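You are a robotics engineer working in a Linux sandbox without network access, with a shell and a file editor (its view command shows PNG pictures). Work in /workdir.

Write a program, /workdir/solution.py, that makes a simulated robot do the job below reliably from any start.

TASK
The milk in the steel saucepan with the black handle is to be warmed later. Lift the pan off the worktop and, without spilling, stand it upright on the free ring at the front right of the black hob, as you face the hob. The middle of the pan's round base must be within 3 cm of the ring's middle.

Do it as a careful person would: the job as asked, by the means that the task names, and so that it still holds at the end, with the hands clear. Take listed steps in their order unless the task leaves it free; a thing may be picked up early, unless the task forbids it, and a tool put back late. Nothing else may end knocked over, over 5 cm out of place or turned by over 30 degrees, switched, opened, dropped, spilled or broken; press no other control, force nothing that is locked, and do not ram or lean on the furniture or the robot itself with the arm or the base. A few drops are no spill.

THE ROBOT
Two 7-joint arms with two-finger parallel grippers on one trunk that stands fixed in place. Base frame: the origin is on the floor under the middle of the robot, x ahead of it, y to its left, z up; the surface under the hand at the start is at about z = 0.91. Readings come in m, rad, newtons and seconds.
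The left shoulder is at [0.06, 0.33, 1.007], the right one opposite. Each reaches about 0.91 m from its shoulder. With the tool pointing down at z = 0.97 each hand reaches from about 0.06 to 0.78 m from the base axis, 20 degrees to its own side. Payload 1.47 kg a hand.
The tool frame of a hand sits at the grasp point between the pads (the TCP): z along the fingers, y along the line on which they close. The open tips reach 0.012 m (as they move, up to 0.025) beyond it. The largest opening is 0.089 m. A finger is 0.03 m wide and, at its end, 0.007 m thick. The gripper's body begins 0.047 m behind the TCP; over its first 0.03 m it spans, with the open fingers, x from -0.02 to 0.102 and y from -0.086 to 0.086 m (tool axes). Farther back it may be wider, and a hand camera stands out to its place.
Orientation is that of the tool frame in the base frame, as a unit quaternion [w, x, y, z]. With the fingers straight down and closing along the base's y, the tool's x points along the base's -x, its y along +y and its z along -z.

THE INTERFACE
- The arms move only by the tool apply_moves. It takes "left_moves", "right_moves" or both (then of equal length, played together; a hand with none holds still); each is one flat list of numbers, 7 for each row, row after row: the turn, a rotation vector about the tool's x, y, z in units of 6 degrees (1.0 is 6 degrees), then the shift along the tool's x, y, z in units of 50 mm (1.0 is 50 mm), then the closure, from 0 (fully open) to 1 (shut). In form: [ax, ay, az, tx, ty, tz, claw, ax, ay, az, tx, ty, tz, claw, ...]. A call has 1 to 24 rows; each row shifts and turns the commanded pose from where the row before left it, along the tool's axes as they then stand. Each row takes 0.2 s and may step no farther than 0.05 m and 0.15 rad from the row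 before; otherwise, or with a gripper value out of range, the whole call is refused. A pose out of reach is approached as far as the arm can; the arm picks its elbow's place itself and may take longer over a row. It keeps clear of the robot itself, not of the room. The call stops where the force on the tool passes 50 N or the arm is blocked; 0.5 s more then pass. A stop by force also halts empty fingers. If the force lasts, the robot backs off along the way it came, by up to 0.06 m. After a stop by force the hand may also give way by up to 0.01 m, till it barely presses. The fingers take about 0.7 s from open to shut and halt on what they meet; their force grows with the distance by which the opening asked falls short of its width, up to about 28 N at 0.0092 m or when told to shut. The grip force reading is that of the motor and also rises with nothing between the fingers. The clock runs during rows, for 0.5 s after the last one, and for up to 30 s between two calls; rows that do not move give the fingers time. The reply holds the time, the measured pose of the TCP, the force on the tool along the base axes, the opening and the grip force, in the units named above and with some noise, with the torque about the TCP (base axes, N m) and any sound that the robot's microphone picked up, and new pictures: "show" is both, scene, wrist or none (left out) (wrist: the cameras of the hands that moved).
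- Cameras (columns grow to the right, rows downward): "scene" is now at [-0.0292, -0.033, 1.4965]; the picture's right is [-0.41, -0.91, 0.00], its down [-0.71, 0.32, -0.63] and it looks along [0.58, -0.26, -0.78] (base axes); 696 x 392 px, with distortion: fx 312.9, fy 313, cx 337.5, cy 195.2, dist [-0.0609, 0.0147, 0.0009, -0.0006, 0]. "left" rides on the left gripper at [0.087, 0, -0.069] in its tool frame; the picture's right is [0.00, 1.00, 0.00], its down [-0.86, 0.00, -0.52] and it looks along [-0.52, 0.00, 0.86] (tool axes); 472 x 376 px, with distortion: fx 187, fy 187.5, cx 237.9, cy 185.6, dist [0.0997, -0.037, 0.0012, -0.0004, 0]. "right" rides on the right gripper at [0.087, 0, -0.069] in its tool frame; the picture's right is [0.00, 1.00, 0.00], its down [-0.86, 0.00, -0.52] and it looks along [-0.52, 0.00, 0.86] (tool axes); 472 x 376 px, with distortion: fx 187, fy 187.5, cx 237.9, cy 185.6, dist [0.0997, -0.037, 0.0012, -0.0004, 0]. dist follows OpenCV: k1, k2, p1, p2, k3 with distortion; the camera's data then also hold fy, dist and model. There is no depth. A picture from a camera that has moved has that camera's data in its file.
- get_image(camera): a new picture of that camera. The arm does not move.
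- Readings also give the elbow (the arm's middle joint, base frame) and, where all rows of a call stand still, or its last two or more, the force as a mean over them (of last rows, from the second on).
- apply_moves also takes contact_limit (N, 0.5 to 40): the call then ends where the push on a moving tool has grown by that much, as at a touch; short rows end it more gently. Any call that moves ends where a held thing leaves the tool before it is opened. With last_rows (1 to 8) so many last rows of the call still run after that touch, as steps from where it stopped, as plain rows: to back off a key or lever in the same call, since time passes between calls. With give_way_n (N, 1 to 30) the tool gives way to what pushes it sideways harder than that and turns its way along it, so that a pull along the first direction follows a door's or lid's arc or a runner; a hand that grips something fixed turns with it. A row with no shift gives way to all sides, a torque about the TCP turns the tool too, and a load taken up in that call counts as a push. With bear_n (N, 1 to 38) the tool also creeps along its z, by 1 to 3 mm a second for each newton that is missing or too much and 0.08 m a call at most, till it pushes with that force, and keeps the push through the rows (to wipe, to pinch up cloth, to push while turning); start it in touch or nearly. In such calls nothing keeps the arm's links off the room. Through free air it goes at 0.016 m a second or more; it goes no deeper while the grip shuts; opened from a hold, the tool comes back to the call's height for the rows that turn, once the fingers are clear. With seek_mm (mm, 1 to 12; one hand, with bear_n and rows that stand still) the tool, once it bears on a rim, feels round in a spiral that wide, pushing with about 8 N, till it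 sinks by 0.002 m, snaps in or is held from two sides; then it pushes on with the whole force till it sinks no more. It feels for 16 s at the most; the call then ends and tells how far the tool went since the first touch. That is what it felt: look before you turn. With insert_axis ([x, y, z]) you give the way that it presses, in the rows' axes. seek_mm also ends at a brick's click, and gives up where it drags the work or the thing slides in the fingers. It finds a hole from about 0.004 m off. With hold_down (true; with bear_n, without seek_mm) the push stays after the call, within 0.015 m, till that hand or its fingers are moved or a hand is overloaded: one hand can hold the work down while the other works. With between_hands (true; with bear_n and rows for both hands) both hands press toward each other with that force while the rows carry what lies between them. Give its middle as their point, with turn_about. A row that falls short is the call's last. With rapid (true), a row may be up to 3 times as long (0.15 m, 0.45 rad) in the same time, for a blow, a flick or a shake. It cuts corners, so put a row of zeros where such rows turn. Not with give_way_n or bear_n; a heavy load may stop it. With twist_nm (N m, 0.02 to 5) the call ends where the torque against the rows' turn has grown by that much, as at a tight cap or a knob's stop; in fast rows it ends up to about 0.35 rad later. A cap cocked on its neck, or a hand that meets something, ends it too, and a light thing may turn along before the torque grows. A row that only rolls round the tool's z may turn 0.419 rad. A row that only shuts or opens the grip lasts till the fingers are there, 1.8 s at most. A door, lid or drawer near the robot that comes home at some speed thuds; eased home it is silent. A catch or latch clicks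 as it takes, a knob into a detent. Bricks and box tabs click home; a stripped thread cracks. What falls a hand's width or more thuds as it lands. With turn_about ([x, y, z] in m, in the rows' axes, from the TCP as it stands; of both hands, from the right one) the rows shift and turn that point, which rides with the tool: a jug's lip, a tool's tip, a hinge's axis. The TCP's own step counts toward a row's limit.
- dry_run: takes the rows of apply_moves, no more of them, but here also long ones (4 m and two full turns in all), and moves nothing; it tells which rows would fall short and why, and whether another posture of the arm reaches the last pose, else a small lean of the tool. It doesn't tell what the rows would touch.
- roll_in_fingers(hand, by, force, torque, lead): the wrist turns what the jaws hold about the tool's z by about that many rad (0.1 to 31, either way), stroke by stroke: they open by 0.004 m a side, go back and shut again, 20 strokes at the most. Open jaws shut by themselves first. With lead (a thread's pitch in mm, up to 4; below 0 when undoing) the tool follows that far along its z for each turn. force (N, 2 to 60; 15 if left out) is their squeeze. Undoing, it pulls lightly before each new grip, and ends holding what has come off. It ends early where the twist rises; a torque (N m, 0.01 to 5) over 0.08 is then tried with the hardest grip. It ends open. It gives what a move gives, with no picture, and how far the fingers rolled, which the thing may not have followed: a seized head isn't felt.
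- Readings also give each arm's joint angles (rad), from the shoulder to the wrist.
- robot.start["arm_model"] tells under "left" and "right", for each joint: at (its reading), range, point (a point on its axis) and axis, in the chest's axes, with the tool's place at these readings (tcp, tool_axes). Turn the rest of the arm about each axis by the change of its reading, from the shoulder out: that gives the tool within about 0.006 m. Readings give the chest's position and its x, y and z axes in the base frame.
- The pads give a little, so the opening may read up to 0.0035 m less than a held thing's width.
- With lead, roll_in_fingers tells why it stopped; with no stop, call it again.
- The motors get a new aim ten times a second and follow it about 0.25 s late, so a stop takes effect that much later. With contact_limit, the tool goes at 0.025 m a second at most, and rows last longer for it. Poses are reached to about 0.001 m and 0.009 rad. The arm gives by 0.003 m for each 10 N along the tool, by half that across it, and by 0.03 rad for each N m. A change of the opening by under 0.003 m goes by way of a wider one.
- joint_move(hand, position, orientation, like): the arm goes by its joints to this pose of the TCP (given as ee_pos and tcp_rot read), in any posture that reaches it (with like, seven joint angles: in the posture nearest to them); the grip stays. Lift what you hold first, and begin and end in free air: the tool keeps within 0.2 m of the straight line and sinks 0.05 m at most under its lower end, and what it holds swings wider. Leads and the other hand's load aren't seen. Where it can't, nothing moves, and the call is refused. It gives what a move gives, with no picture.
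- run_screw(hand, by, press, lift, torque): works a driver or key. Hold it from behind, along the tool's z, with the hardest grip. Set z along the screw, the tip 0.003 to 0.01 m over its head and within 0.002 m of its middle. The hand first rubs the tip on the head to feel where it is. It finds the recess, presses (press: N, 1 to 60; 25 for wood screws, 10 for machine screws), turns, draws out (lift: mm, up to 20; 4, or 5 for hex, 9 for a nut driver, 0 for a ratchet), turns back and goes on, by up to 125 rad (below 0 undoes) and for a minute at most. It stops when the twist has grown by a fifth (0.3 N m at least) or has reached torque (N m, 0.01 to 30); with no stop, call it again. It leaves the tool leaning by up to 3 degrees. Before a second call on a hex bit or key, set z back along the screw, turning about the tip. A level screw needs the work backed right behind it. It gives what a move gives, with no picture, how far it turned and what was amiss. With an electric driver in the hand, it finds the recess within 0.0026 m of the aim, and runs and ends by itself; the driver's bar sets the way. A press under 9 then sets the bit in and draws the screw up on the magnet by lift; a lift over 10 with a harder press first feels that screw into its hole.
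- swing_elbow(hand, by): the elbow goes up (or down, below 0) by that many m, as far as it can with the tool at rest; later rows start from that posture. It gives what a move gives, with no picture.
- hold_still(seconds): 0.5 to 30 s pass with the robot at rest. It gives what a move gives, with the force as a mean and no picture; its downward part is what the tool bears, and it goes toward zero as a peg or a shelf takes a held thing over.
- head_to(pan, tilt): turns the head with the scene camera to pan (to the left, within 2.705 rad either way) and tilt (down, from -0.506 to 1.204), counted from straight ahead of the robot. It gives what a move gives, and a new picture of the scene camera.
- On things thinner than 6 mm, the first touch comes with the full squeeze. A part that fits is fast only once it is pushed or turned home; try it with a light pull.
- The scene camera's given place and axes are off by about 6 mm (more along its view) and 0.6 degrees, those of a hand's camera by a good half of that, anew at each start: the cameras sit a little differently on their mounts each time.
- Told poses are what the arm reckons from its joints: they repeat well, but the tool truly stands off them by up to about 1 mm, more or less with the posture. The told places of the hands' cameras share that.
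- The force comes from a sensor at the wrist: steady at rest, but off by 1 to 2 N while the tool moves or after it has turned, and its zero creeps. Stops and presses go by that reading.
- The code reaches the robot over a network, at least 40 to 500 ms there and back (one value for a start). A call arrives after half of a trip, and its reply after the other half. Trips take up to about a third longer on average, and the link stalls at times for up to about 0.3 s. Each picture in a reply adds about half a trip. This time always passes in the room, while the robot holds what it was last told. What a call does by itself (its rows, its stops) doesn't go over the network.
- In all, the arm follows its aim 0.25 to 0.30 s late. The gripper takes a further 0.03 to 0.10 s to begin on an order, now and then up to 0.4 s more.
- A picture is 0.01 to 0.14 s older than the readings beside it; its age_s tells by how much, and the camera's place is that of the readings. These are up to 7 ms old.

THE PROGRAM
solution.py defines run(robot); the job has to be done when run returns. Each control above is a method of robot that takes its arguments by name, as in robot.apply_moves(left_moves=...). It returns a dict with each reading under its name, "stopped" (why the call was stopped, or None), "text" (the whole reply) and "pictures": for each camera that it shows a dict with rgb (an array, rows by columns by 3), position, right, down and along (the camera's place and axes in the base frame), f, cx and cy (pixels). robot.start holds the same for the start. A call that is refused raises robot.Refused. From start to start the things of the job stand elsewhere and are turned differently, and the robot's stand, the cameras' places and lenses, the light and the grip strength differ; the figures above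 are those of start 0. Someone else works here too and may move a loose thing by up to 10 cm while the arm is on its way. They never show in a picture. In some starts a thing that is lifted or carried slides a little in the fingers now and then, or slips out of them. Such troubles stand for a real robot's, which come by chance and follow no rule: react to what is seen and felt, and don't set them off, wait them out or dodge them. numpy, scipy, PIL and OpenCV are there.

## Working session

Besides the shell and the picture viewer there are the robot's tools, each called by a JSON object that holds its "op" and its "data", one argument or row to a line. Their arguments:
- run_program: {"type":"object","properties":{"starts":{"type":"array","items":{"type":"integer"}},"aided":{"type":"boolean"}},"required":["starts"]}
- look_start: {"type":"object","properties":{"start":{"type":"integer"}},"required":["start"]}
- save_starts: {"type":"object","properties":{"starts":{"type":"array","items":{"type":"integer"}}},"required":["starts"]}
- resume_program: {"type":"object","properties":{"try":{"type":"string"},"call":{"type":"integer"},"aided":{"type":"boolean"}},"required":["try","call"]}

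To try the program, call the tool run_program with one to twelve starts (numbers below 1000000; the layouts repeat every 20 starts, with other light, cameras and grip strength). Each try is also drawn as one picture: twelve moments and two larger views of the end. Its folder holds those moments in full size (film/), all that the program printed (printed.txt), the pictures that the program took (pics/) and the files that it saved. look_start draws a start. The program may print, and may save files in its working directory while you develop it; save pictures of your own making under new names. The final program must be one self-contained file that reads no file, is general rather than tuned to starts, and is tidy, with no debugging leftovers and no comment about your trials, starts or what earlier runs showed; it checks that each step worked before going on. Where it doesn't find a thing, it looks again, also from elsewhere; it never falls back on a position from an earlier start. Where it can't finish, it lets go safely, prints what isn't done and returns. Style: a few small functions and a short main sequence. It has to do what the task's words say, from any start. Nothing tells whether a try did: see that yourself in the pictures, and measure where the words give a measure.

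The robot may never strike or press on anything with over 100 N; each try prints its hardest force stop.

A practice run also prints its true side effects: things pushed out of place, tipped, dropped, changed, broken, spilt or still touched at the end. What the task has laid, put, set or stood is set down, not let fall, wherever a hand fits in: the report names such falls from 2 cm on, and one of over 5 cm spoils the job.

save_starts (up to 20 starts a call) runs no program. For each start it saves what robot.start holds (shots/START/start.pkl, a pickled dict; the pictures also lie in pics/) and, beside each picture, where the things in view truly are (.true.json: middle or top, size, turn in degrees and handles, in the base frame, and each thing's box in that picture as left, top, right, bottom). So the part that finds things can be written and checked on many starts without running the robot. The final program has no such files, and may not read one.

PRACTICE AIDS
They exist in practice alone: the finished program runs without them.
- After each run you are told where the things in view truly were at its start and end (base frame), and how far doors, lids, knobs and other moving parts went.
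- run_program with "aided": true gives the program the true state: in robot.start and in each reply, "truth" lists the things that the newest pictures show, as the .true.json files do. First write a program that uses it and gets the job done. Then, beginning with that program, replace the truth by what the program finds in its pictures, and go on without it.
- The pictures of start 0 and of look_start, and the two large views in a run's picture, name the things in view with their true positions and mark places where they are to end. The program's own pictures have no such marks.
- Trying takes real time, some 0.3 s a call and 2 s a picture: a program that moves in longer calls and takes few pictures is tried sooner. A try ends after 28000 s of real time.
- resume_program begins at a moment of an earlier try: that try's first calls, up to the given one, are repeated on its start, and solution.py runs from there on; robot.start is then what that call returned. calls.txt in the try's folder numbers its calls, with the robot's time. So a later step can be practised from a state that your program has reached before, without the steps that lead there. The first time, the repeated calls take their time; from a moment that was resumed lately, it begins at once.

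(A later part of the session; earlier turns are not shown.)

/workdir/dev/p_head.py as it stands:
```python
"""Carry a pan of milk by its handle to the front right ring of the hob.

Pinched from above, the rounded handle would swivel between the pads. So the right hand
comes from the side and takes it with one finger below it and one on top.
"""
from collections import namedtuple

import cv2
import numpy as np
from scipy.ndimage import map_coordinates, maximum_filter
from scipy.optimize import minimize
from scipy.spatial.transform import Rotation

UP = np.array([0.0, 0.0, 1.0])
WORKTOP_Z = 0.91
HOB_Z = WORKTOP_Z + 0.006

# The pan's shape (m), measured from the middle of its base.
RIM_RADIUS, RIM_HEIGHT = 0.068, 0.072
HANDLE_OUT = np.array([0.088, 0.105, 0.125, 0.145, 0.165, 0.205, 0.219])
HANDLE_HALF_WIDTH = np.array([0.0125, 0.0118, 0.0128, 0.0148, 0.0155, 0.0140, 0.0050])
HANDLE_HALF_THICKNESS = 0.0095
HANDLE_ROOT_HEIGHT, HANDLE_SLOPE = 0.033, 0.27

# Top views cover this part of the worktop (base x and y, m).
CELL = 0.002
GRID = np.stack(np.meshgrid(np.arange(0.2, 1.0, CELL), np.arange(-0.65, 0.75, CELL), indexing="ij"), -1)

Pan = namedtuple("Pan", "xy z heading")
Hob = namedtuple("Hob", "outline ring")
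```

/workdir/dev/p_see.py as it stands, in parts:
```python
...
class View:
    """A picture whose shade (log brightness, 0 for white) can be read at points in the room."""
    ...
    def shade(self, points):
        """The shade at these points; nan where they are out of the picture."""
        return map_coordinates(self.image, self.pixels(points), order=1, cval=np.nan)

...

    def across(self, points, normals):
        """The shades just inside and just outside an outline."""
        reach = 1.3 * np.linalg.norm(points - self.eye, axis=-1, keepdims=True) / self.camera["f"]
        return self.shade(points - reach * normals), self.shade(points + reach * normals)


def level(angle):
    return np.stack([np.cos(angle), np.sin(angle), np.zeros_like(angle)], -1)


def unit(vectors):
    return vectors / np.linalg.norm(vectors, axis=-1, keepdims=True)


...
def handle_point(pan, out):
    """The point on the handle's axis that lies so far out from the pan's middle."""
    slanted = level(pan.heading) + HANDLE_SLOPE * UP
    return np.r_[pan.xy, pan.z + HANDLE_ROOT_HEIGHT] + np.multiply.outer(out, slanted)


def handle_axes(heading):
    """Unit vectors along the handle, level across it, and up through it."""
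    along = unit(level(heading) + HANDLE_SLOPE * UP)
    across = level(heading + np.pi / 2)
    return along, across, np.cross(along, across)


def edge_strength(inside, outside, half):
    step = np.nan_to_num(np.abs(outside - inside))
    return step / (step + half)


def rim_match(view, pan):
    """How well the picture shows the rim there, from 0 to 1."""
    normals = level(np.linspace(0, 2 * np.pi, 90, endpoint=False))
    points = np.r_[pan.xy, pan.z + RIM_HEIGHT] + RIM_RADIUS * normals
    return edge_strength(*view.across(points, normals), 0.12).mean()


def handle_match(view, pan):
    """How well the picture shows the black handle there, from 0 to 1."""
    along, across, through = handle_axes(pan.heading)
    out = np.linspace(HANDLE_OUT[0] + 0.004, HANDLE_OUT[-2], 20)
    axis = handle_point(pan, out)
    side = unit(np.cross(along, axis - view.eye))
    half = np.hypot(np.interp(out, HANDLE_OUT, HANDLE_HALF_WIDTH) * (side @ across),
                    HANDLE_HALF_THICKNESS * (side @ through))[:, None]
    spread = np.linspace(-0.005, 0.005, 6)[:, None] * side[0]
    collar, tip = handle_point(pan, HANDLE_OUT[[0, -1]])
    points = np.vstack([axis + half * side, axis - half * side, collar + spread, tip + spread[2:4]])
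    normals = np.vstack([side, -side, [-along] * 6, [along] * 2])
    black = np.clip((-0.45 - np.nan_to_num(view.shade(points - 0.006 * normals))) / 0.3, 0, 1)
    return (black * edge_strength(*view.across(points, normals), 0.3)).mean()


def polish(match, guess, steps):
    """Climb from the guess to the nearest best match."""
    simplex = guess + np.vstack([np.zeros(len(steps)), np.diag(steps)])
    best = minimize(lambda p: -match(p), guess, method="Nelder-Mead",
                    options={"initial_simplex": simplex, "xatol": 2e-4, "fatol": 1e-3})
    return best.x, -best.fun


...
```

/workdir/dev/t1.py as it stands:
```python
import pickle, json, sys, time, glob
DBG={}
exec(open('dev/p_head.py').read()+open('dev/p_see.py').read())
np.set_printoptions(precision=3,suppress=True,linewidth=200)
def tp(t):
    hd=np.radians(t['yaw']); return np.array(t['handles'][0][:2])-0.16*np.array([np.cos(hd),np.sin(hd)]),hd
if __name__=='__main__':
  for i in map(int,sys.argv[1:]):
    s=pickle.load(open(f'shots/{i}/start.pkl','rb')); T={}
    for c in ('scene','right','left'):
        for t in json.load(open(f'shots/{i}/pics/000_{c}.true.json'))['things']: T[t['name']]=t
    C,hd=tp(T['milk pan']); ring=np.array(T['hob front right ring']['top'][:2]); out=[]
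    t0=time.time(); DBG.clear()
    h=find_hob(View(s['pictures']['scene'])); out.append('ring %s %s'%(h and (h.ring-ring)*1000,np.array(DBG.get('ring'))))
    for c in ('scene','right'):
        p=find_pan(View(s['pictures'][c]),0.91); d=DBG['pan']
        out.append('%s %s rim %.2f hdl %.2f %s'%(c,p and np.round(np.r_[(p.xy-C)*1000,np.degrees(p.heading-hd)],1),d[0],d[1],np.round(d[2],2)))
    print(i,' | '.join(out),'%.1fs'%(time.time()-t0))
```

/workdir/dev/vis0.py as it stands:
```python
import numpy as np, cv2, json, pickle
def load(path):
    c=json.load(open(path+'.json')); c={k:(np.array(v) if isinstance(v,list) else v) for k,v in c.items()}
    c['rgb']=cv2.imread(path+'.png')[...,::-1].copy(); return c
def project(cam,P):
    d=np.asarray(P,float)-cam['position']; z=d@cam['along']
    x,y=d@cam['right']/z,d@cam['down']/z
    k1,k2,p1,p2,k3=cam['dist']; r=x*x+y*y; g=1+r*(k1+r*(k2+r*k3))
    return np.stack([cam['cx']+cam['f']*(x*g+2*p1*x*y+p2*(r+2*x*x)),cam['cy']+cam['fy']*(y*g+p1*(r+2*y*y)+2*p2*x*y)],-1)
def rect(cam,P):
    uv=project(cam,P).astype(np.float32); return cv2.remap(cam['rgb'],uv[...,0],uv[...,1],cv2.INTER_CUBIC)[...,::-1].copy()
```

```bash
cd /workdir; python3 - <<'E'
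s=open('dev/p_see.py').read()
a=s.index('    def across(self'); b=s.index('def level(')
s=s[:a]+'''    def edges(self, points, normals, tangents, half):
        """From 0 to 1 at each point: how much more the shade steps across an outline than along it."""
        reach = 1.3 * np.linalg.norm(points - self.eye, axis=-1, keepdims=True) / self.camera["f"]
        a, b, c, d = self.shade(points + reach * np.array([normals + tangents, normals - tangents,
                                                           -normals + tangents, -normals - tangents]))
        step = np.maximum(np.nan_to_num(np.abs(a + b - c - d) - np.abs(a - b + c - d)) / 2, 0)
        return step / (step + half)


'''+s[b:]
a=s.index('def edge_strength'); b=s.index('def polish')
s=s[:a]+'''def rim_match(view, pan):
    """How well the picture shows the rim there, from 0 to 1."""
    angles = np.linspace(0, 2 * np.pi, 90, endpoint=False)
    points = np.r_[pan.xy, pan.z + RIM_HEIGHT] + RIM_RADIUS * level(angles)
    return view.edges(points, level(angles), level(angles + np.pi / 2), 0.12).mean()


def handle_match(view, pan):
    """How well the picture shows the black handle there, from 0 to 1."""
    along, across, through = handle_axes(pan.heading)
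    out = np.linspace(HANDLE_OUT[0] + 0.005, HANDLE_OUT[-2], 20)
    axis = handle_point(pan, out)
    side = unit(np.cross(along, axis - view.eye))
    half = np.hypot(np.interp(out, HANDLE_OUT, HANDLE_HALF_WIDTH) * (side @ across),
                    HANDLE_HALF_THICKNESS * (side @ through))[:, None]
    black = np.clip((-0.4 - np.nan_to_num(view.shade(axis))) / 0.3, 0, 1)
    one, other = (view.edges(axis + sign * half * side, side, along, 0.3) for sign in (1, -1))
    collar = handle_point(pan, HANDLE_OUT[0]) + np.linspace(-0.003, 0.003, 3)[:, None] * side[0]
    return 0.85 * np.mean(black * np.sqrt(one * other)) + 0.15 * view.edges(collar, along, side[0], 0.3).mean()


'''+s[b:]
open('dev/p_see.py','w').write(s)
E
cat > dev/cal.py <<'E'
import sys; sys.path.insert(0,'dev')
import t1, numpy as np, copy
from vis0 import load
from scipy.spatial.transform import Rotation as Rot
from scipy.optimize import minimize
sets={0:([0.541,-0.177],['runs/002_start0/pics/%03d_right'%k for k in (0,2,4,5,6,7)]+['runs/004_start0/pics/%03d_right'%k for k in (5,6)]),
1:([0.489,-0.114],['runs/006_start1/pics/%03d_right'%k for k in (0,6,7,9)]),
18:([0.637,-0.152],['runs/006_start18/pics/%03d_right'%k for k in (0,6,7,9)]),
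7:([0.591,-0.041],['runs/006_start7/pics/%03d_right'%k for k in (6,7,9)])}
import os
V={k:[(t1.View(load(f)),load(f)) for f in fs if os.path.exists(f+'.png')] for k,(c,fs) in sets.items()}
print({k:len(v) for k,v in V.items()})
def setcam(v,c,e):
    R=np.c_[c['right'],c['down'],c['along']]; R2=R@Rot.from_rotvec(e[3:]*0.003).as_matrix()
    v.eye=c['position']+R@e[:3]*0.001; v.camera=dict(c,right=R2[:,0],down=R2[:,1],along=R2[:,2])
def score(k,e):
    t=0
    for v,c in V[k]:
        setcam(v,c,e); p=t1.Pan(np.array(sets[k][0]),0.91,-np.pi/2)
        t+=t1.rim_match(v,p)+t1.handle_match(v,p)
    return t-0.002*np.sum(e**2)
def setm(m):
    t1.RIM_RADIUS=m[0]/1000; t1.RIM_HEIGHT=m[1]/1000; t1.HANDLE_SLOPE=m[3]/100; t1.HANDLE_ROOT_HEIGHT=m[2]/1000-0.15*m[3]/100
    t1.HANDLE_HALF_THICKNESS=m[4]/1000; t1.HANDLE_OUT[0]=m[5]/1000
m=np.array([68,72,73.5,27,9.5,88.]); E={k:np.zeros(6) for k in sets}
def nm(f,x,st):
    r=minimize(lambda x:-f(x),x,method='Nelder-Mead',options={'initial_simplex':x+np.vstack([0*x,np.eye(len(x))*st]),'xatol':.05,'fatol':1e-3,'maxfev':500}); return r.x,-r.fun
for it in range(5):
    setm(m)
    for k in sets: E[k],s=nm(lambda e:score(k,e),E[k],2.5)
    m,s=nm(lambda m:(setm(m),sum(score(k,E[k]) for k in sets))[1],m,1.5)
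    print(np.round(m,1),round(s,2),{k:np.round(e,1).tolist() for k,e in E.items()})
E
python3 dev/cal.py
```

```text
{0: 8, 1: 4, 18: 4, 7: 3}Traceback (most recent call last):
  File "/workdir/dev/cal.py", line 30, in <module>
    for k in sets: E[k],s=nm(lambda e:score(k,e),E[k],2.5)
                          ~~^^^^^^^^^^^^^^^^^^^^^^^^^^^^^^
  File "/workdir/dev/cal.py", line 27, in nm
    r=minimize(lambda x:-f(x),x,method='Nelder-Mead',options={'initial_simplex':x+np.vstack([0*x,np.eye(len(x))*st]),'xatol':.05,'fatol':1e-3,'maxfev':500}); return r.x,-r.fun
    res = _minimize_neldermead(fun, x0, args, callback, bounds=bounds,
                               **options)
    fsim[k] = func(sim[k])
              ~~~~^^^^^^^^
    fx = function(np.copy(x), *(wrapper_args + args))
  File "/workdir/dev/cal.py", line 27, in <lambda>
    r=minimize(lambda x:-f(x),x,method='Nelder-Mead',options={'initial_simplex':x+np.vstack([0*x,np.eye(len(x))*st]),'xatol':.05,'fatol':1e-3,'maxfev':500}); return r.x,-r.fun
                         ~^^^
  File "/workdir/dev/cal.py", line 30, in <lambda>
    for k in sets: E[k],s=nm(lambda e:score(k,e),E[k],2.5)
                                      ~~~~~^^^^^
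  File "/workdir/dev/cal.py", line 20, in score
    t+=t1.rim_match(v,p)+t1.handle_match(v,p)
                         ~~~~~~~~~~~~~~~^^^^^
  File "<string>", line 147, in handle_match
  File "<string>", line 65, in edges
ValueError: operands could not be broadcast together with shapes (3,1) (4,3) 
```

```bash
cd /workdir && ls -R dev | head -50 && cat dev/p_head.py && cat dev/p_see.py
```

```text
dev:
a1.py
base.py
cal.py
cams.py
e1.py
e2.py
e3.py
e4.py
g1.py
ik.py
ik2.py
m_left_0.png
m_left_12.png
m_right_0.png
m_right_12.png
m_scene_0.png
m_scene_12.png
m_scene_18.png
m_scene_6.png
mont.py
p_head.py
p_see.py
short.py
stage.py
t1.py
tab.py
vis0.py
z.png
z.py
z2.png
"""Carry a pan of milk by its handle to the front right ring of the hob.

Pinched from above, the rounded handle would swivel between the pads. So the right hand
comes from the side and takes it with one finger below it and one on top.
"""
from collections import namedtuple

import cv2
import numpy as np
from scipy.ndimage import map_coordinates, maximum_filter
from scipy.optimize import minimize
from scipy.spatial.transform import Rotation

UP = np.array([0.0, 0.0, 1.0])
WORKTOP_Z = 0.91
HOB_Z = WORKTOP_Z + 0.006

# The pan's shape (m), measured from the middle of its base.
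RIM_RADIUS, RIM_HEIGHT = 0.068, 0.072
HANDLE_OUT = np.array([0.088, 0.105, 0.125, 0.145, 0.165, 0.205, 0.219])
HANDLE_HALF_WIDTH = np.array([0.0125, 0.0118, 0.0128, 0.0148, 0.0155, 0.0140, 0.0050])
HANDLE_HALF_THICKNESS = 0.0095
HANDLE_ROOT_HEIGHT, HANDLE_SLOPE = 0.033, 0.27

# Top views cover this part of the worktop (base x and y, m).
CELL = 0.002
GRID = np.stack(np.meshgrid(np.arange(0.2, 1.0, CELL), np.arange(-0.65, 0.75, CELL), indexing="ij"), -1)

Pan = namedtuple("Pan", "xy z heading")
Hob = namedtuple("Hob", "outline ring")


# ---------------------------------------------------------------- seeing

class View:
    """A picture whose shade (log brightness, 0 for white) can be read at points in the room."""

    def __init__(self, picture):
        self.camera = picture
        self.eye = np.asarray(picture["position"], float)
        value = cv2.GaussianBlur(np.asarray(picture["rgb"], np.float32), (0, 0), 0.6).max(axis=2) + 8
        self.image = np.log(value / np.percentile(value, 80))

    def pixels(self, points):
        camera, ray = self.camera, points - self.eye
        depth = np.maximum(ray @ camera["along"], 1e-6)
        x, y = (np.clip(ray @ camera[axis] / depth, -2, 2) for axis in ("right", "down"))
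        k1, k2, p1, p2, k3 = camera.get("dist", np.zeros(5))
        r2 = np.minimum(x * x + y * y, 2.5)
        radial = 1 + r2 * (k1 + r2 * (k2 + r2 * k3))
        u = x * radial + 2 * p1 * x * y + p2 * (r2 + 2 * x * x)
        v = y * radial + 2 * p2 * x * y + p1 * (r2 + 2 * y * y)
        return np.stack([camera["cy"] + camera.get("fy", camera["f"]) * v, camera["cx"] + camera["f"] * u])

    def shade(self, points):
        """The shade at these points; nan where they are out of the picture."""
        return map_coordinates(self.image, self.pixels(points), order=1, cval=np.nan)

    def from_above(self, z):
        return self.shade(np.dstack([GRID, np.full(GRID.shape[:2], z)]))

    def edges(self, points, normals, tangents, half):
        """From 0 to 1 at each point: how much more the shade steps across an outline than along it."""
        reach = 1.3 * np.linalg.norm(points - self.eye, axis=-1, keepdims=True) / self.camera["f"]
        a, b, c, d = self.shade(points + reach * np.array([normals + tangents, normals - tangents,
                                                           -normals + tangents, -normals - tangents]))
        step = np.maximum(np.nan_to_num(np.abs(a + b - c - d) - np.abs(a - b + c - d)) / 2, 0)
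        return step / (step + half)


def level(angle):
    return np.stack([np.cos(angle), np.sin(angle), np.zeros_like(angle)], -1)


def unit(vectors):
    return vectors / np.linalg.norm(vectors, axis=-1, keepdims=True)


def circle_kernel(radius):
    """Weights that average round a circle, and each cell's direction from its middle."""
    half = int(radius / CELL) + 4
    i, j = np.mgrid[-half:half + 1, -half:half + 1]
    weight = np.exp(-0.5 * (np.hypot(i, j) - radius / CELL) ** 2)
    return weight / weight.sum(), np.arctan2(j, i)


def peaks(score, count):
    """The cells of the highest peaks, best first."""
    cells = np.argwhere((score == maximum_filter(score, 15)) & (score > 0))
    return [tuple(cell) for cell in cells[np.argsort(-score[tuple(cells.T)])[:count]]]


def find_hob(view):
    """The big black plate, with the middle of the ring in its front right quarter; or None."""
    top = np.nan_to_num(view.from_above(HOB_Z)).astype(np.float32)
    plain = cv2.medianBlur(cv2.morphologyEx(top, cv2.MORPH_OPEN, np.ones((7, 7))), 5)
    dark = cv2.morphologyEx(np.uint8(plain < -0.85), cv2.MORPH_OPEN, np.ones((25, 25)))
    contours = cv2.findContours(dark, cv2.RETR_EXTERNAL, cv2.CHAIN_APPROX_SIMPLE)[0]
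    if not contours:
        return None
    hull = cv2.convexHull(max(contours, key=cv2.contourArea))
    if cv2.contourArea(hull) * CELL ** 2 < 0.18:
        return None
    middle_column, middle_row = cv2.minAreaRect(hull)[0]
    plate = cv2.fillConvexPoly(np.zeros_like(dark), hull, 1)
    lines = np.clip((top - plain) / 0.4, 0, 1) * plate
    score = np.max([cv2.filter2D(lines, -1, circle_kernel(r)[0]) for r in np.arange(0.06, 0.115, CELL)], axis=0)
    score[int(middle_row):] = score[:, int(middle_column):] = 0
    for cell in peaks(score * plate, 1):
        DBG['ring']=score[cell],cv2.contourArea(hull) * CELL ** 2
        if score[cell] > 0.35:
            return Hob(np.float32(GRID[hull[:, 0, 1], hull[:, 0, 0]]), GRID[cell])
    return None


def handle_point(pan, out):
    """The point on the handle's axis that lies so far out from the pan's middle."""
    slanted = level(pan.heading) + HANDLE_SLOPE * UP
    return np.r_[pan.xy, pan.z + HANDLE_ROOT_HEIGHT] + np.multiply.outer(out, slanted)


def handle_axes(heading):
    """Unit vectors along the handle, level across it, and up through it."""
    along = unit(level(heading) + HANDLE_SLOPE * UP)
    across = level(heading + np.pi / 2)
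    return along, across, np.cross(along, across)


def rim_match(view, pan):
    """How well the picture shows the rim there, from 0 to 1."""
    angles = np.linspace(0, 2 * np.pi, 90, endpoint=False)
    points = np.r_[pan.xy, pan.z + RIM_HEIGHT] + RIM_RADIUS * level(angles)
    return view.edges(points, level(angles), level(angles + np.pi / 2), 0.12).mean()


def handle_match(view, pan):
    """How well the picture shows the black handle there, from 0 to 1."""
    along, across, through = handle_axes(pan.heading)
    out = np.linspace(HANDLE_OUT[0] + 0.005, HANDLE_OUT[-2], 20)
    axis = handle_point(pan, out)
    side = unit(np.cross(along, axis - view.eye))
    half = np.hypot(np.interp(out, HANDLE_OUT, HANDLE_HALF_WIDTH) * (side @ across),
                    HANDLE_HALF_THICKNESS * (side @ through))[:, None]
    black = np.clip((-0.4 - np.nan_to_num(view.shade(axis))) / 0.3, 0, 1)
    one, other = (view.edges(axis + sign * half * side, side, along, 0.3) for sign in (1, -1))
    collar = handle_point(pan, HANDLE_OUT[0]) + np.linspace(-0.003, 0.003, 3)[:, None] * side[0]
    return 0.85 * np.mean(black * np.sqrt(one * other)) + 0.15 * view.edges(collar, along, side[0], 0.3).mean()


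def polish(match, guess, steps):
    """Climb from the guess to the nearest best match."""
    simplex = guess + np.vstack([np.zeros(len(steps)), np.diag(steps)])
    best = minimize(lambda p: -match(p), guess, method="Nelder-Mead",
                    options={"initial_simplex": simplex, "xatol": 2e-4, "fatol": 1e-3})
    return best.x, -best.fun


def rim_candidates(view, base_z, count, near=None):
    """The middles of the roundest pan-sized outlines that are light inside."""
    top = view.from_above(base_z + RIM_HEIGHT)
    gx, gy = np.nan_to_num(np.gradient(top))
    slope = np.hypot(gx, gy)
    strength, direction = slope / (slope + 0.04), np.arctan2(gy, gx)
    weight, angle = circle_kernel(RIM_RADIUS)
    score = sum(cv2.filter2D(strength * wave(2 * direction), -1, weight * wave(2 * angle))
                for wave in (np.cos, np.sin))
    score[cv2.blur(np.nan_to_num(top, nan=-2), (35, 35)) < -0.55] = 0
    if near is not None:
        score[np.linalg.norm(GRID - near, axis=-1) > 0.06] = 0
    return [GRID[cell] for cell in peaks(score, count)]


def find_rim(view, base_z, near):
    """The middle of the pan, by its rim alone, if it is close to where it is expected; or None."""
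    fits = [polish(lambda xy: rim_match(view, Pan(xy, base_z, 0.0)), guess, [0.002, 0.002])
            for guess in rim_candidates(view, base_z, 2, near)]
    xy, match = max(fits, key=lambda fit: fit[1], default=(None, 0))
    DBG['rim']=match
    return xy if match > 0.42 else None


def find_pan(view, base_z, near=None):
    """The pan, by its rim and handle together; or None."""
    def match(p):
        pan = Pan(p[:2], base_z, p[2])
        return (rim_match(view, pan) + handle_match(view, pan)) / 2

    fits = []
    for xy in rim_candidates(view, base_z, 6, near):
        heading = max(np.radians(np.arange(-180, 180, 1.5)), key=lambda a: handle_match(view, Pan(xy, base_z, a)))
        fits.append(polish(match, np.r_[xy, heading], [0.003, 0.003, 0.02]))
    best, _ = max(fits, key=lambda fit: fit[1], default=(np.zeros(3), 0))
    pan = Pan(best[:2], base_z, best[2])
    DBG['pan']=rim_match(view, pan),handle_match(view, pan),sorted([f[1] for f in fits])[::-1][:2]
    return pan if rim_match(view, pan) > 0.36 and handle_match(view, pan) > 0.33 else None
```

```bash
cd /workdir && cat dev/base.py dev/a1.py && cat dev/t1.py dev/cal.py dev/vis0.py dev/stage.py dev/short.py && ls runs
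```

```text
import numpy as np, cv2, pickle
from scipy.spatial.transform import Rotation as Rot

def down(yaw):
    """tool x along the heading yaw"""
    c,s=np.cos(yaw),np.sin(yaw)
    return Rot.from_matrix(np.array([[c,s,0],[s,-c,0],[0,0,-1.]]))

class Bot:
    def __init__(s,robot):
        s.r=robot; s.last=robot.start; s.claw={'left':0.,'right':0.}; s.n=0
    def pose(s,h):
        w,x,y,z=s.last[h+'_tcp_rot']
        return np.array(s.last[h+'_ee_pos']),Rot.from_quat([x,y,z,w])
    def rows(s,h,p,R,step,turn,n=None,ease=True):
        p0,R0=s.pose(h); R=R0 if R is None else R
        rv=(R0.inv()*R).as_rotvec(); d=np.array(p)-p0
        k=1.5 if ease else 1
        n=n or max(1,int(np.ceil(k*max(np.linalg.norm(d)/step,np.linalg.norm(rv)/turn))))
        t=np.linspace(0,1,n+1); t=t*t*(3-2*t) if ease else t
        out=[]
        for a,b in zip(t[:-1],t[1:]):
            Ra=R0*Rot.from_rotvec(rv*a)
            out.append([*(rv*(b-a)/np.radians(6)),*(Ra.inv().apply(d*(b-a))/0.05),s.claw[h]])
        return out
    def go(s,h,p,R=None,step=0.04,turn=0.13,show=None,n=None,ease=True,**kw):
        rows=s.rows(h,p,R,step,turn,n,ease)
        for i in range(0,len(rows),24):
            a={h+'_moves':[float(v) for r in rows[i:i+24] for v in r]}
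            if show and i+24>=len(rows): a['show']=show
            s.last=s.r.apply_moves(**a,**kw)
            if s.last['stopped']: break
        s.log(h,'go %s'%np.round(p,3)); return s.last
    def grip(s,h,c,n=2,show=None):
        s.claw[h]=c
        a={h+'_moves':[0,0,0,0,0,0,c]*n}
        if show: a['show']=show
        s.last=s.r.apply_moves(**a); s.log(h,'grip %s'%c); return s.last
    def log(s,h,m):
        L=s.last
        print('%.1f'%L['time_s'],h,m,'->',L[h+'_ee_pos'],L[h+'_tcp_rot'],'F',L[h+'_contact_force'],'T',L[h+'_torque'],'gap',L[h+'_finger_gap'],L[h+'_gripper_force'],'stop',L['stopped'],'q',np.round(L[h+'_joint angles'],1))
        for t in L.get('truth') or []:
            if t['name']=='milk pan': print('      pan',{k:t[k] for k in t if k not in('name','box','size')})
        if L.get('pictures'):
            pickle.dump({k:v for k,v in L.items()},open('r%02d.pkl'%s.n,'wb')); s.n+=1
def truth(r,name):
    T=r['truth']
    T=T['things'] if isinstance(T,dict) else T
    return [t for t in T if t['name']==name][0]
def side2(theta,psi,head=-np.pi/2,slope=np.radians(15)):
    theta,psi=np.radians([theta,psi])
    u=np.array([np.cos(head),np.sin(head),0]); up=np.array([0,0,1.])
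    h=u*np.cos(slope)+up*np.sin(slope); n=up*np.cos(slope)-u*np.sin(slope); f=np.cross(up,u)
    z=np.cos(psi)*(f*np.cos(theta)-n*np.sin(theta))-np.sin(psi)*h; y=n*np.cos(theta)+f*np.sin(theta)
    return Rot.from_matrix(np.c_[np.cross(y,z),y,z])
def panpose(b):
    pan=truth(b.last,'milk pan'); H=np.array(pan['handles'][0]); hd=np.radians(pan['yaw'])
    return H-0.16*np.array([np.cos(hd),np.sin(hd),0.27]),hd,H
def run(robot):
    b=Bot(robot)
    p,R=b.pose('right')
    b.go('right',[p[0],p[1],1.28])
    b.last=robot.joint_move(hand='right',position=[0.42,-0.22,1.28],orientation=[0,0,1,0],like=[1.5,-0.5,-0.8,1.5,-0.4,1.9,-2.4]); b.log('right','jm')
    b.go('left',[0.28,0.48,1.22])
    b.last=robot.head_to(pan=-0.1,tilt=0.8); b.log('right','head')
    ring=np.array(truth(b.last,'hob front right ring')['top'])
    for k in range(3):
        C,hd,H=panpose(b)
        b.go('right',[C[0],C[1]-0.05,1.2],down(np.pi),show='both')
        C,hd,H=panpose(b)
        R=side2(12,30,hd); z=R.as_matrix()[:,2]
        g=H+(0.112-0.16)*np.array([np.cos(hd),np.sin(hd),0.27])
        b.claw['right']=0.42
        pre=g-0.055*z
        b.go('right',pre+[0.02,0,0.14],R,show='both')
        if np.linalg.norm(panpose(b)[0]-C)>0.005: print('MOVED'); b.claw['right']=0; continue
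        b.go('right',pre+[0,0,0.04],R,step=0.02)
        b.go('right',pre,R,contact_limit=6,show='both')
        if np.linalg.norm(panpose(b)[0]-C)>0.005: print('MOVED'); b.go('right',pre+[0.0,0,0.14],R); b.claw['right']=0; continue
        b.go('right',g,R,contact_limit=4,show='both')
        if np.linalg.norm(panpose(b)[0]-C)>0.005: print('MOVED'); b.go('right',pre,R); b.go('right',pre+[0.0,0,0.14],R); b.claw['right']=0; continue
        break
    b.grip('right',1,3)
    b.go('right',g+[0,0,0.03],R,step=0.006,show='both')
    C1,_,_=panpose(b); p,_=b.pose('right'); d=ring-C1; d[2]=0
    b.go('right',p+d/2,R,step=0.015,show='both')
    b.go('right',p+d,R,step=0.015,show='both')
    C1,_,_=panpose(b); p,_=b.pose('right'); d=ring-C1; d[2]=0
    b.go('right',p+d,R,step=0.01)
    p=p+d; p[2]=g[2]+0.002
    b.go('right',p,R,step=0.003,contact_limit=3,show='both')
    b.grip('right',0.42,4)
    p,_=b.pose('right')
    b.go('right',p-0.06*z,R,step=0.02)
    b.go('right',p-0.06*z+[0,-0.05,0.18],R,show='both')
    print('ERR',panpose(b)[0][:2]-ring[:2])
import pickle, json, sys, time, glob
DBG={}
exec(open('dev/p_head.py').read()+open('dev/p_see.py').read())
np.set_printoptions(precision=3,suppress=True,linewidth=200)
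def tp(t):
    hd=np.radians(t['yaw']); return np.array(t['handles'][0][:2])-0.16*np.array([np.cos(hd),np.sin(hd)]),hd
if __name__=='__main__':
  for i in map(int,sys.argv[1:]):
    s=pickle.load(open(f'shots/{i}/start.pkl','rb')); T={}
    for c in ('scene','right','left'):
        for t in json.load(open(f'shots/{i}/pics/000_{c}.true.json'))['things']: T[t['name']]=t
    C,hd=tp(T['milk pan']); ring=np.array(T['hob front right ring']['top'][:2]); out=[]
    t0=time.time(); DBG.clear()
    h=find_hob(View(s['pictures']['scene'])); out.append('ring %s %s'%(h and (h.ring-ring)*1000,np.array(DBG.get('ring'))))
    for c in ('scene','right'):
        p=find_pan(View(s['pictures'][c]),0.91); d=DBG['pan']
        out.append('%s %s rim %.2f hdl %.2f %s'%(c,p and np.round(np.r_[(p.xy-C)*1000,np.degrees(p.heading-hd)],1),d[0],d[1],np.round(d[2],2)))
    print(i,' | '.join(out),'%.1fs'%(time.time()-t0))
import sys; sys.path.insert(0,'dev')
import t1, numpy as np, copy
from vis0 import load
from scipy.spatial.transform import Rotation as Rot
from scipy.optimize import minimize
sets={0:([0.541,-0.177],['runs/002_start0/pics/%03d_right'%k for k in (0,2,4,5,6,7)]+['runs/004_start0/pics/%03d_right'%k for k in (5,6)]),
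1:([0.489,-0.114],['runs/006_start1/pics/%03d_right'%k for k in (0,6,7,9)]),
18:([0.637,-0.152],['runs/006_start18/pics/%03d_right'%k for k in (0,6,7,9)]),
7:([0.591,-0.041],['runs/006_start7/pics/%03d_right'%k for k in (6,7,9)])}
import os
V={k:[(t1.View(load(f)),load(f)) for f in fs if os.path.exists(f+'.png')] for k,(c,fs) in sets.items()}
print({k:len(v) for k,v in V.items()})
def setcam(v,c,e):
    R=np.c_[c['right'],c['down'],c['along']]; R2=R@Rot.from_rotvec(e[3:]*0.003).as_matrix()
    v.eye=c['position']+R@e[:3]*0.001; v.camera=dict(c,right=R2[:,0],down=R2[:,1],along=R2[:,2])
def score(k,e):
    t=0
    for v,c in V[k]:
        setcam(v,c,e); p=t1.Pan(np.array(sets[k][0]),0.91,-np.pi/2)
        t+=t1.rim_match(v,p)+t1.handle_match(v,p)
    return t-0.002*np.sum(e**2)
def setm(m):
    t1.RIM_RADIUS=m[0]/1000; t1.RIM_HEIGHT=m[1]/1000; t1.HANDLE_SLOPE=m[3]/100; t1.HANDLE_ROOT_HEIGHT=m[2]/1000-0.15*m[3]/100
    t1.HANDLE_HALF_THICKNESS=m[4]/1000; t1.HANDLE_OUT[0]=m[5]/1000
m=np.array([68,72,73.5,27,9.5,88.]); E={k:np.zeros(6) for k in sets}
def nm(f,x,st):
    r=minimize(lambda x:-f(x),x,method='Nelder-Mead',options={'initial_simplex':x+np.vstack([0*x,np.eye(len(x))*st]),'xatol':.05,'fatol':1e-3,'maxfev':500}); return r.x,-r.fun
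for it in range(5):
    setm(m)
    for k in sets: E[k],s=nm(lambda e:score(k,e),E[k],2.5)
    m,s=nm(lambda m:(setm(m),sum(score(k,E[k]) for k in sets))[1],m,1.5)
    print(np.round(m,1),round(s,2),{k:np.round(e,1).tolist() for k,e in E.items()})
import numpy as np, cv2, json, pickle
def load(path):
    c=json.load(open(path+'.json')); c={k:(np.array(v) if isinstance(v,list) else v) for k,v in c.items()}
    c['rgb']=cv2.imread(path+'.png')[...,::-1].copy(); return c
def project(cam,P):
    d=np.asarray(P,float)-cam['position']; z=d@cam['along']
    x,y=d@cam['right']/z,d@cam['down']/z
    k1,k2,p1,p2,k3=cam['dist']; r=x*x+y*y; g=1+r*(k1+r*(k2+r*k3))
    return np.stack([cam['cx']+cam['f']*(x*g+2*p1*x*y+p2*(r+2*x*x)),cam['cy']+cam['fy']*(y*g+p1*(r+2*y*y)+2*p2*x*y)],-1)
def rect(cam,P):
    uv=project(cam,P).astype(np.float32); return cv2.remap(cam['rgb'],uv[...,0],uv[...,1],cv2.INTER_CUBIC)[...,::-1].copy()
import cv2, numpy as np, glob, sys
d=sys.argv[1]
g=sorted(glob.glob(d+'/pics/*_scene.png'))[1:]
print([x[-13:-10] for x in g])
idx=[int(a) for a in sys.argv[2].split(',')]
T=[]
for i in idx:
    s=cv2.imread(g[i]); w=cv2.imread(g[i].replace('scene','right'))
    if w is None: w=np.zeros((376,472,3),np.uint8)
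    T.append(np.hstack([s[8:384,130:600],w]))
if len(T)%2: T.append(T[0]*0)
cv2.imwrite('/workdir/dev/z.png',np.vstack([np.hstack(T[i:i+2]) for i in range(0,len(T),2)]))
import sys,re
prev=None
for l in open(sys.argv[1]):
    l=l.rstrip()
    if l.startswith('      pan'):
        if l==prev: continue
        prev=l; l=re.sub(r"['{}]",'',l)
    l=re.sub(r'\] \[[-0-9., ]*\] F','] F',l).replace(' right','').replace('stop None ','')
    print(l[:190])
002_start0
003_start0
004_start0
005_start0
006_start1
006_start18
006_start7
```

```bash
cd /workdir && sed -i 's/view.edges(collar, along, side\[0\], 0.3)/view.edges(collar, along[None], side[:1], 0.3)/' dev/p_see.py && time python3 dev/t1.py $(seq 0 19) && time python3 dev/cal.py
```

```text
0 ring [-15.   1.] [0.785 0.274] | scene [-15.7   1.1   0.9] rim 0.53 hdl 0.73 [0.63 0.44] | right [0.9 1.8 0.1] rim 0.50 hdl 0.73 [0.62 0.41] 5.2s
1 ring [13.  1.] [0.807 0.312] | scene [13.3 -3.   0.5] rim 0.46 hdl 0.62 [0.54 0.31] | right [-2.8 -2.1  1.4] rim 0.37 hdl 0.64 [0.5  0.34] 6.1s
2 ring [-9.  7.] [0.825 0.271] | scene [-11.3   5.1   1.7] rim 0.56 hdl 0.64 [0.6  0.39] | right None rim 0.31 hdl 0.32 [0.31 0.17] 5.2s
3 ring [ -5. -11.] [0.766 0.292] | scene [ -5.  -13.4   0.7] rim 0.49 hdl 0.72 [0.6  0.41] | right [-5.8 -3.8  1.3] rim 0.45 hdl 0.64 [0.54 0.36] 6.1s
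4 ring [11. -1.] [0.867 0.283] | scene [ 3.5 -6.1  3.2] rim 0.47 hdl 0.65 [0.56 0.38] | right [ 306.  -264.   -63.3] rim 0.37 hdl 0.36 [0.37 0.34] 5.9s
5 ring [-7. -5.] [0.714 0.276] | scene [-9.4 -3.5  1.4] rim 0.49 hdl 0.60 [0.54 0.35] | right [-8.2  1.9 -0.7] rim 0.44 hdl 0.50 [0.47 0.3 ] 5.4s
6 ring [5. 5.] [0.807 0.291] | scene [2.8 3.8 0.3] rim 0.46 hdl 0.49 [0.47 0.37] | right [-7.7 -2.7  1.5] rim 0.46 hdl 0.47 [0.47 0.37] 5.4s
7 ring [-5.  3.] [0.704 0.278] | scene [-11.3  -0.5  -0.1] rim 0.53 hdl 0.74 [0.63 0.38] | right None rim 0.38 hdl 0.23 [0.31 0.23] 5.3s
8 ring [ 5. -3.] [0.787 0.297] | scene [ 0.5 -2.8  0.8] rim 0.51 hdl 0.75 [0.63 0.39] | right [-2.3 -2.5  0.6] rim 0.49 hdl 0.73 [0.61 0.34] 5.4s
9 ring [10.  7.] [0.719 0.295] | scene [3.9 3.4 1.1] rim 0.49 hdl 0.62 [0.55 0.46] | right [-1.7 -3.1  1.2] rim 0.56 hdl 0.55 [0.56 0.32] 5.1s
10 ring [7. 3.] [0.692 0.299] | scene [ 7.8 -1.8  0.9] rim 0.47 hdl 0.57 [0.52 0.37] | right [-2.3 -1.1  1.2] rim 0.55 hdl 0.60 [0.58 0.3 ] 5.4s
11 ring [-13.  -3.] [0.696 0.287] | scene [-14.1  -1.3   1.2] rim 0.52 hdl 0.75 [0.63 0.43] | right [-0.8 -2.   1.5] rim 0.49 hdl 0.73 [0.61 0.36] 4.9s
12 ring [25.  9.] [0.863 0.314] | scene [20.3  1.4  3.3] rim 0.40 hdl 0.70 [0.55 0.34] | right [-12.4  -0.8   1.3] rim 0.46 hdl 0.64 [0.55 0.33] 5.0s
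13 ring [-17.   1.] [0.685 0.272] | scene [-19.4   7.    1.7] rim 0.50 hdl 0.47 [0.48 0.36] | right [ 0.  -3.1  0.8] rim 0.44 hdl 0.61 [0.53 0.4 ] 4.9s
14 ring [-2.  5.] [0.861 0.274] | scene [-6.   5.9  1.8] rim 0.51 hdl 0.76 [0.64 0.44] | right None rim 0.42 hdl 0.25 [0.33 0.32] 5.0s
15 ring [1. 3.] [0.789 0.299] | scene [-0.2 -0.9  1.3] rim 0.49 hdl 0.44 [0.47 0.46] | right [ 0.4 -5.6  0.7] rim 0.42 hdl 0.47 [0.44 0.33] 5.1s
16 ring [ 5. 11.] [0.793 0.295] | scene [ 3.4 10.   0.6] rim 0.48 hdl 0.47 [0.48 0.35] | right [-0.3 -1.9  0.4] rim 0.45 hdl 0.44 [0.44 0.37] 5.1s
17 ring [11. -3.] [0.592 0.284] | scene [ 5.7 -5.5  0.4] rim 0.48 hdl 0.59 [0.54 0.43] | right [-5.8  2.   1.3] rim 0.55 hdl 0.55 [0.55 0.4 ] 5.0s
18 ring [-9. -9.] [0.835 0.298] | scene [-9.3 -9.4  1.8] rim 0.47 hdl 0.48 [0.47 0.35] | right [ 3.2 -3.1  1.2] rim 0.48 hdl 0.56 [0.52 0.33] 5.0s
19 ring [-15.  -3.] [0.812 0.292] | scene [-13.7  -1.4   1.3] rim 0.49 hdl 0.45 [0.47 0.43] | right [-0.5  1.1  1.1] rim 0.45 hdl 0.36 [0.41 0.29] 5.1s
{0: 8, 1: 4, 18: 4, 7: 3}
[68.1 71.7 73.4 26.9  9.2 88.7] 18.77 {0: [-1.1, -1.5, 3.6, -0.5, -1.1, 0.6], 1: [1.7, -0.0, -4.7, 0.1, -0.2, 3.2], 18: [2.4, -0.5, -1.3, 2.2, 0.2, 0.9], 7: [-0.7, -1.1, 5.7, -2.5, -0.6, 0.1]}
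[68.1 71.5 73.5 26.7  9.2 89.2] 18.94 {0: [-0.6, -2.1, 3.6, -1.5, -1.8, -0.0], 1: [1.9, -0.5, -4.4, -0.1, -0.7, 2.6], 18: [2.4, -0.4, -1.1, 2.3, 0.0, 0.4], 7: [-0.5, -0.5, 6.0, -1.9, -1.0, -0.4]}
[68.  71.4 73.5 26.9  9.2 89.2] 19.03 {0: [-0.4, -2.5, 3.9, -1.9, -2.1, -0.2], 1: [1.9, -0.3, -4.1, -0.2, -0.9, 2.4], 18: [2.6, -1.2, -0.8, 1.8, -0.3, -0.1], 7: [-0.6, 0.1, 6.2, -1.5, -1.0, -0.6]}
[68.  71.3 73.5 27.   9.2 89.3] 19.04 {0: [-0.2, -2.5, 3.8, -2.0, -2.3, -0.3], 1: [2.1, -0.3, -4.0, -0.1, -1.2, 2.2], 18: [2.5, -1.3, -0.8, 1.7, -0.3, -0.3], 7: [-0.6, 0.0, 6.2, -1.5, -1.0, -0.8]}
[68.  71.3 73.5 27.1  9.2 89.2] 19.05 {0: [-0.4, -2.7, 4.1, -2.1, -2.1, -0.2], 1: [2.0, -0.3, -4.0, -0.0, -1.2, 2.1], 18: [2.5, -1.3, -0.8, 1.7, -0.3, -0.4], 7: [-0.6, -0.0, 6.2, -1.5, -1.0, -0.9]}
real	1m46.049s
user	1m42.540s
sys	0m3.629s

real	0m30.888s
user	0m30.917s
sys	0m0.128s
```

```bash
cd /workdir && python3 - <<'E'
import cv2,numpy as np
T=[cv2.imread(f'shots/{i}/pics/000_scene.png') for i in (15,19,13,17)]
cv2.imwrite('dev/z.png',np.vstack([np.hstack(T[:2]),np.hstack(T[2:])]))
E
python3 dev/stage.py runs/006_start7 0,1,2,3,4,5 >/dev/null; cp dev/z.png dev/z2.png; python3 - <<'E'
import cv2,numpy as np
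T=[cv2.imread(f'/workdir/shots/{i}/pics/000_scene.png') for i in (15,19,13,17)]
cv2.imwrite('/workdir/dev/z.png',np.vstack([np.hstack(T[:2]),np.hstack(T[2:])]))
E
```

```text
[ WARN:0@0.021] global loadsave.cpp:275 findDecoder imread_('runs/006_start7/pics/005_right.png'): can't open/read file: check file path/integrity
```

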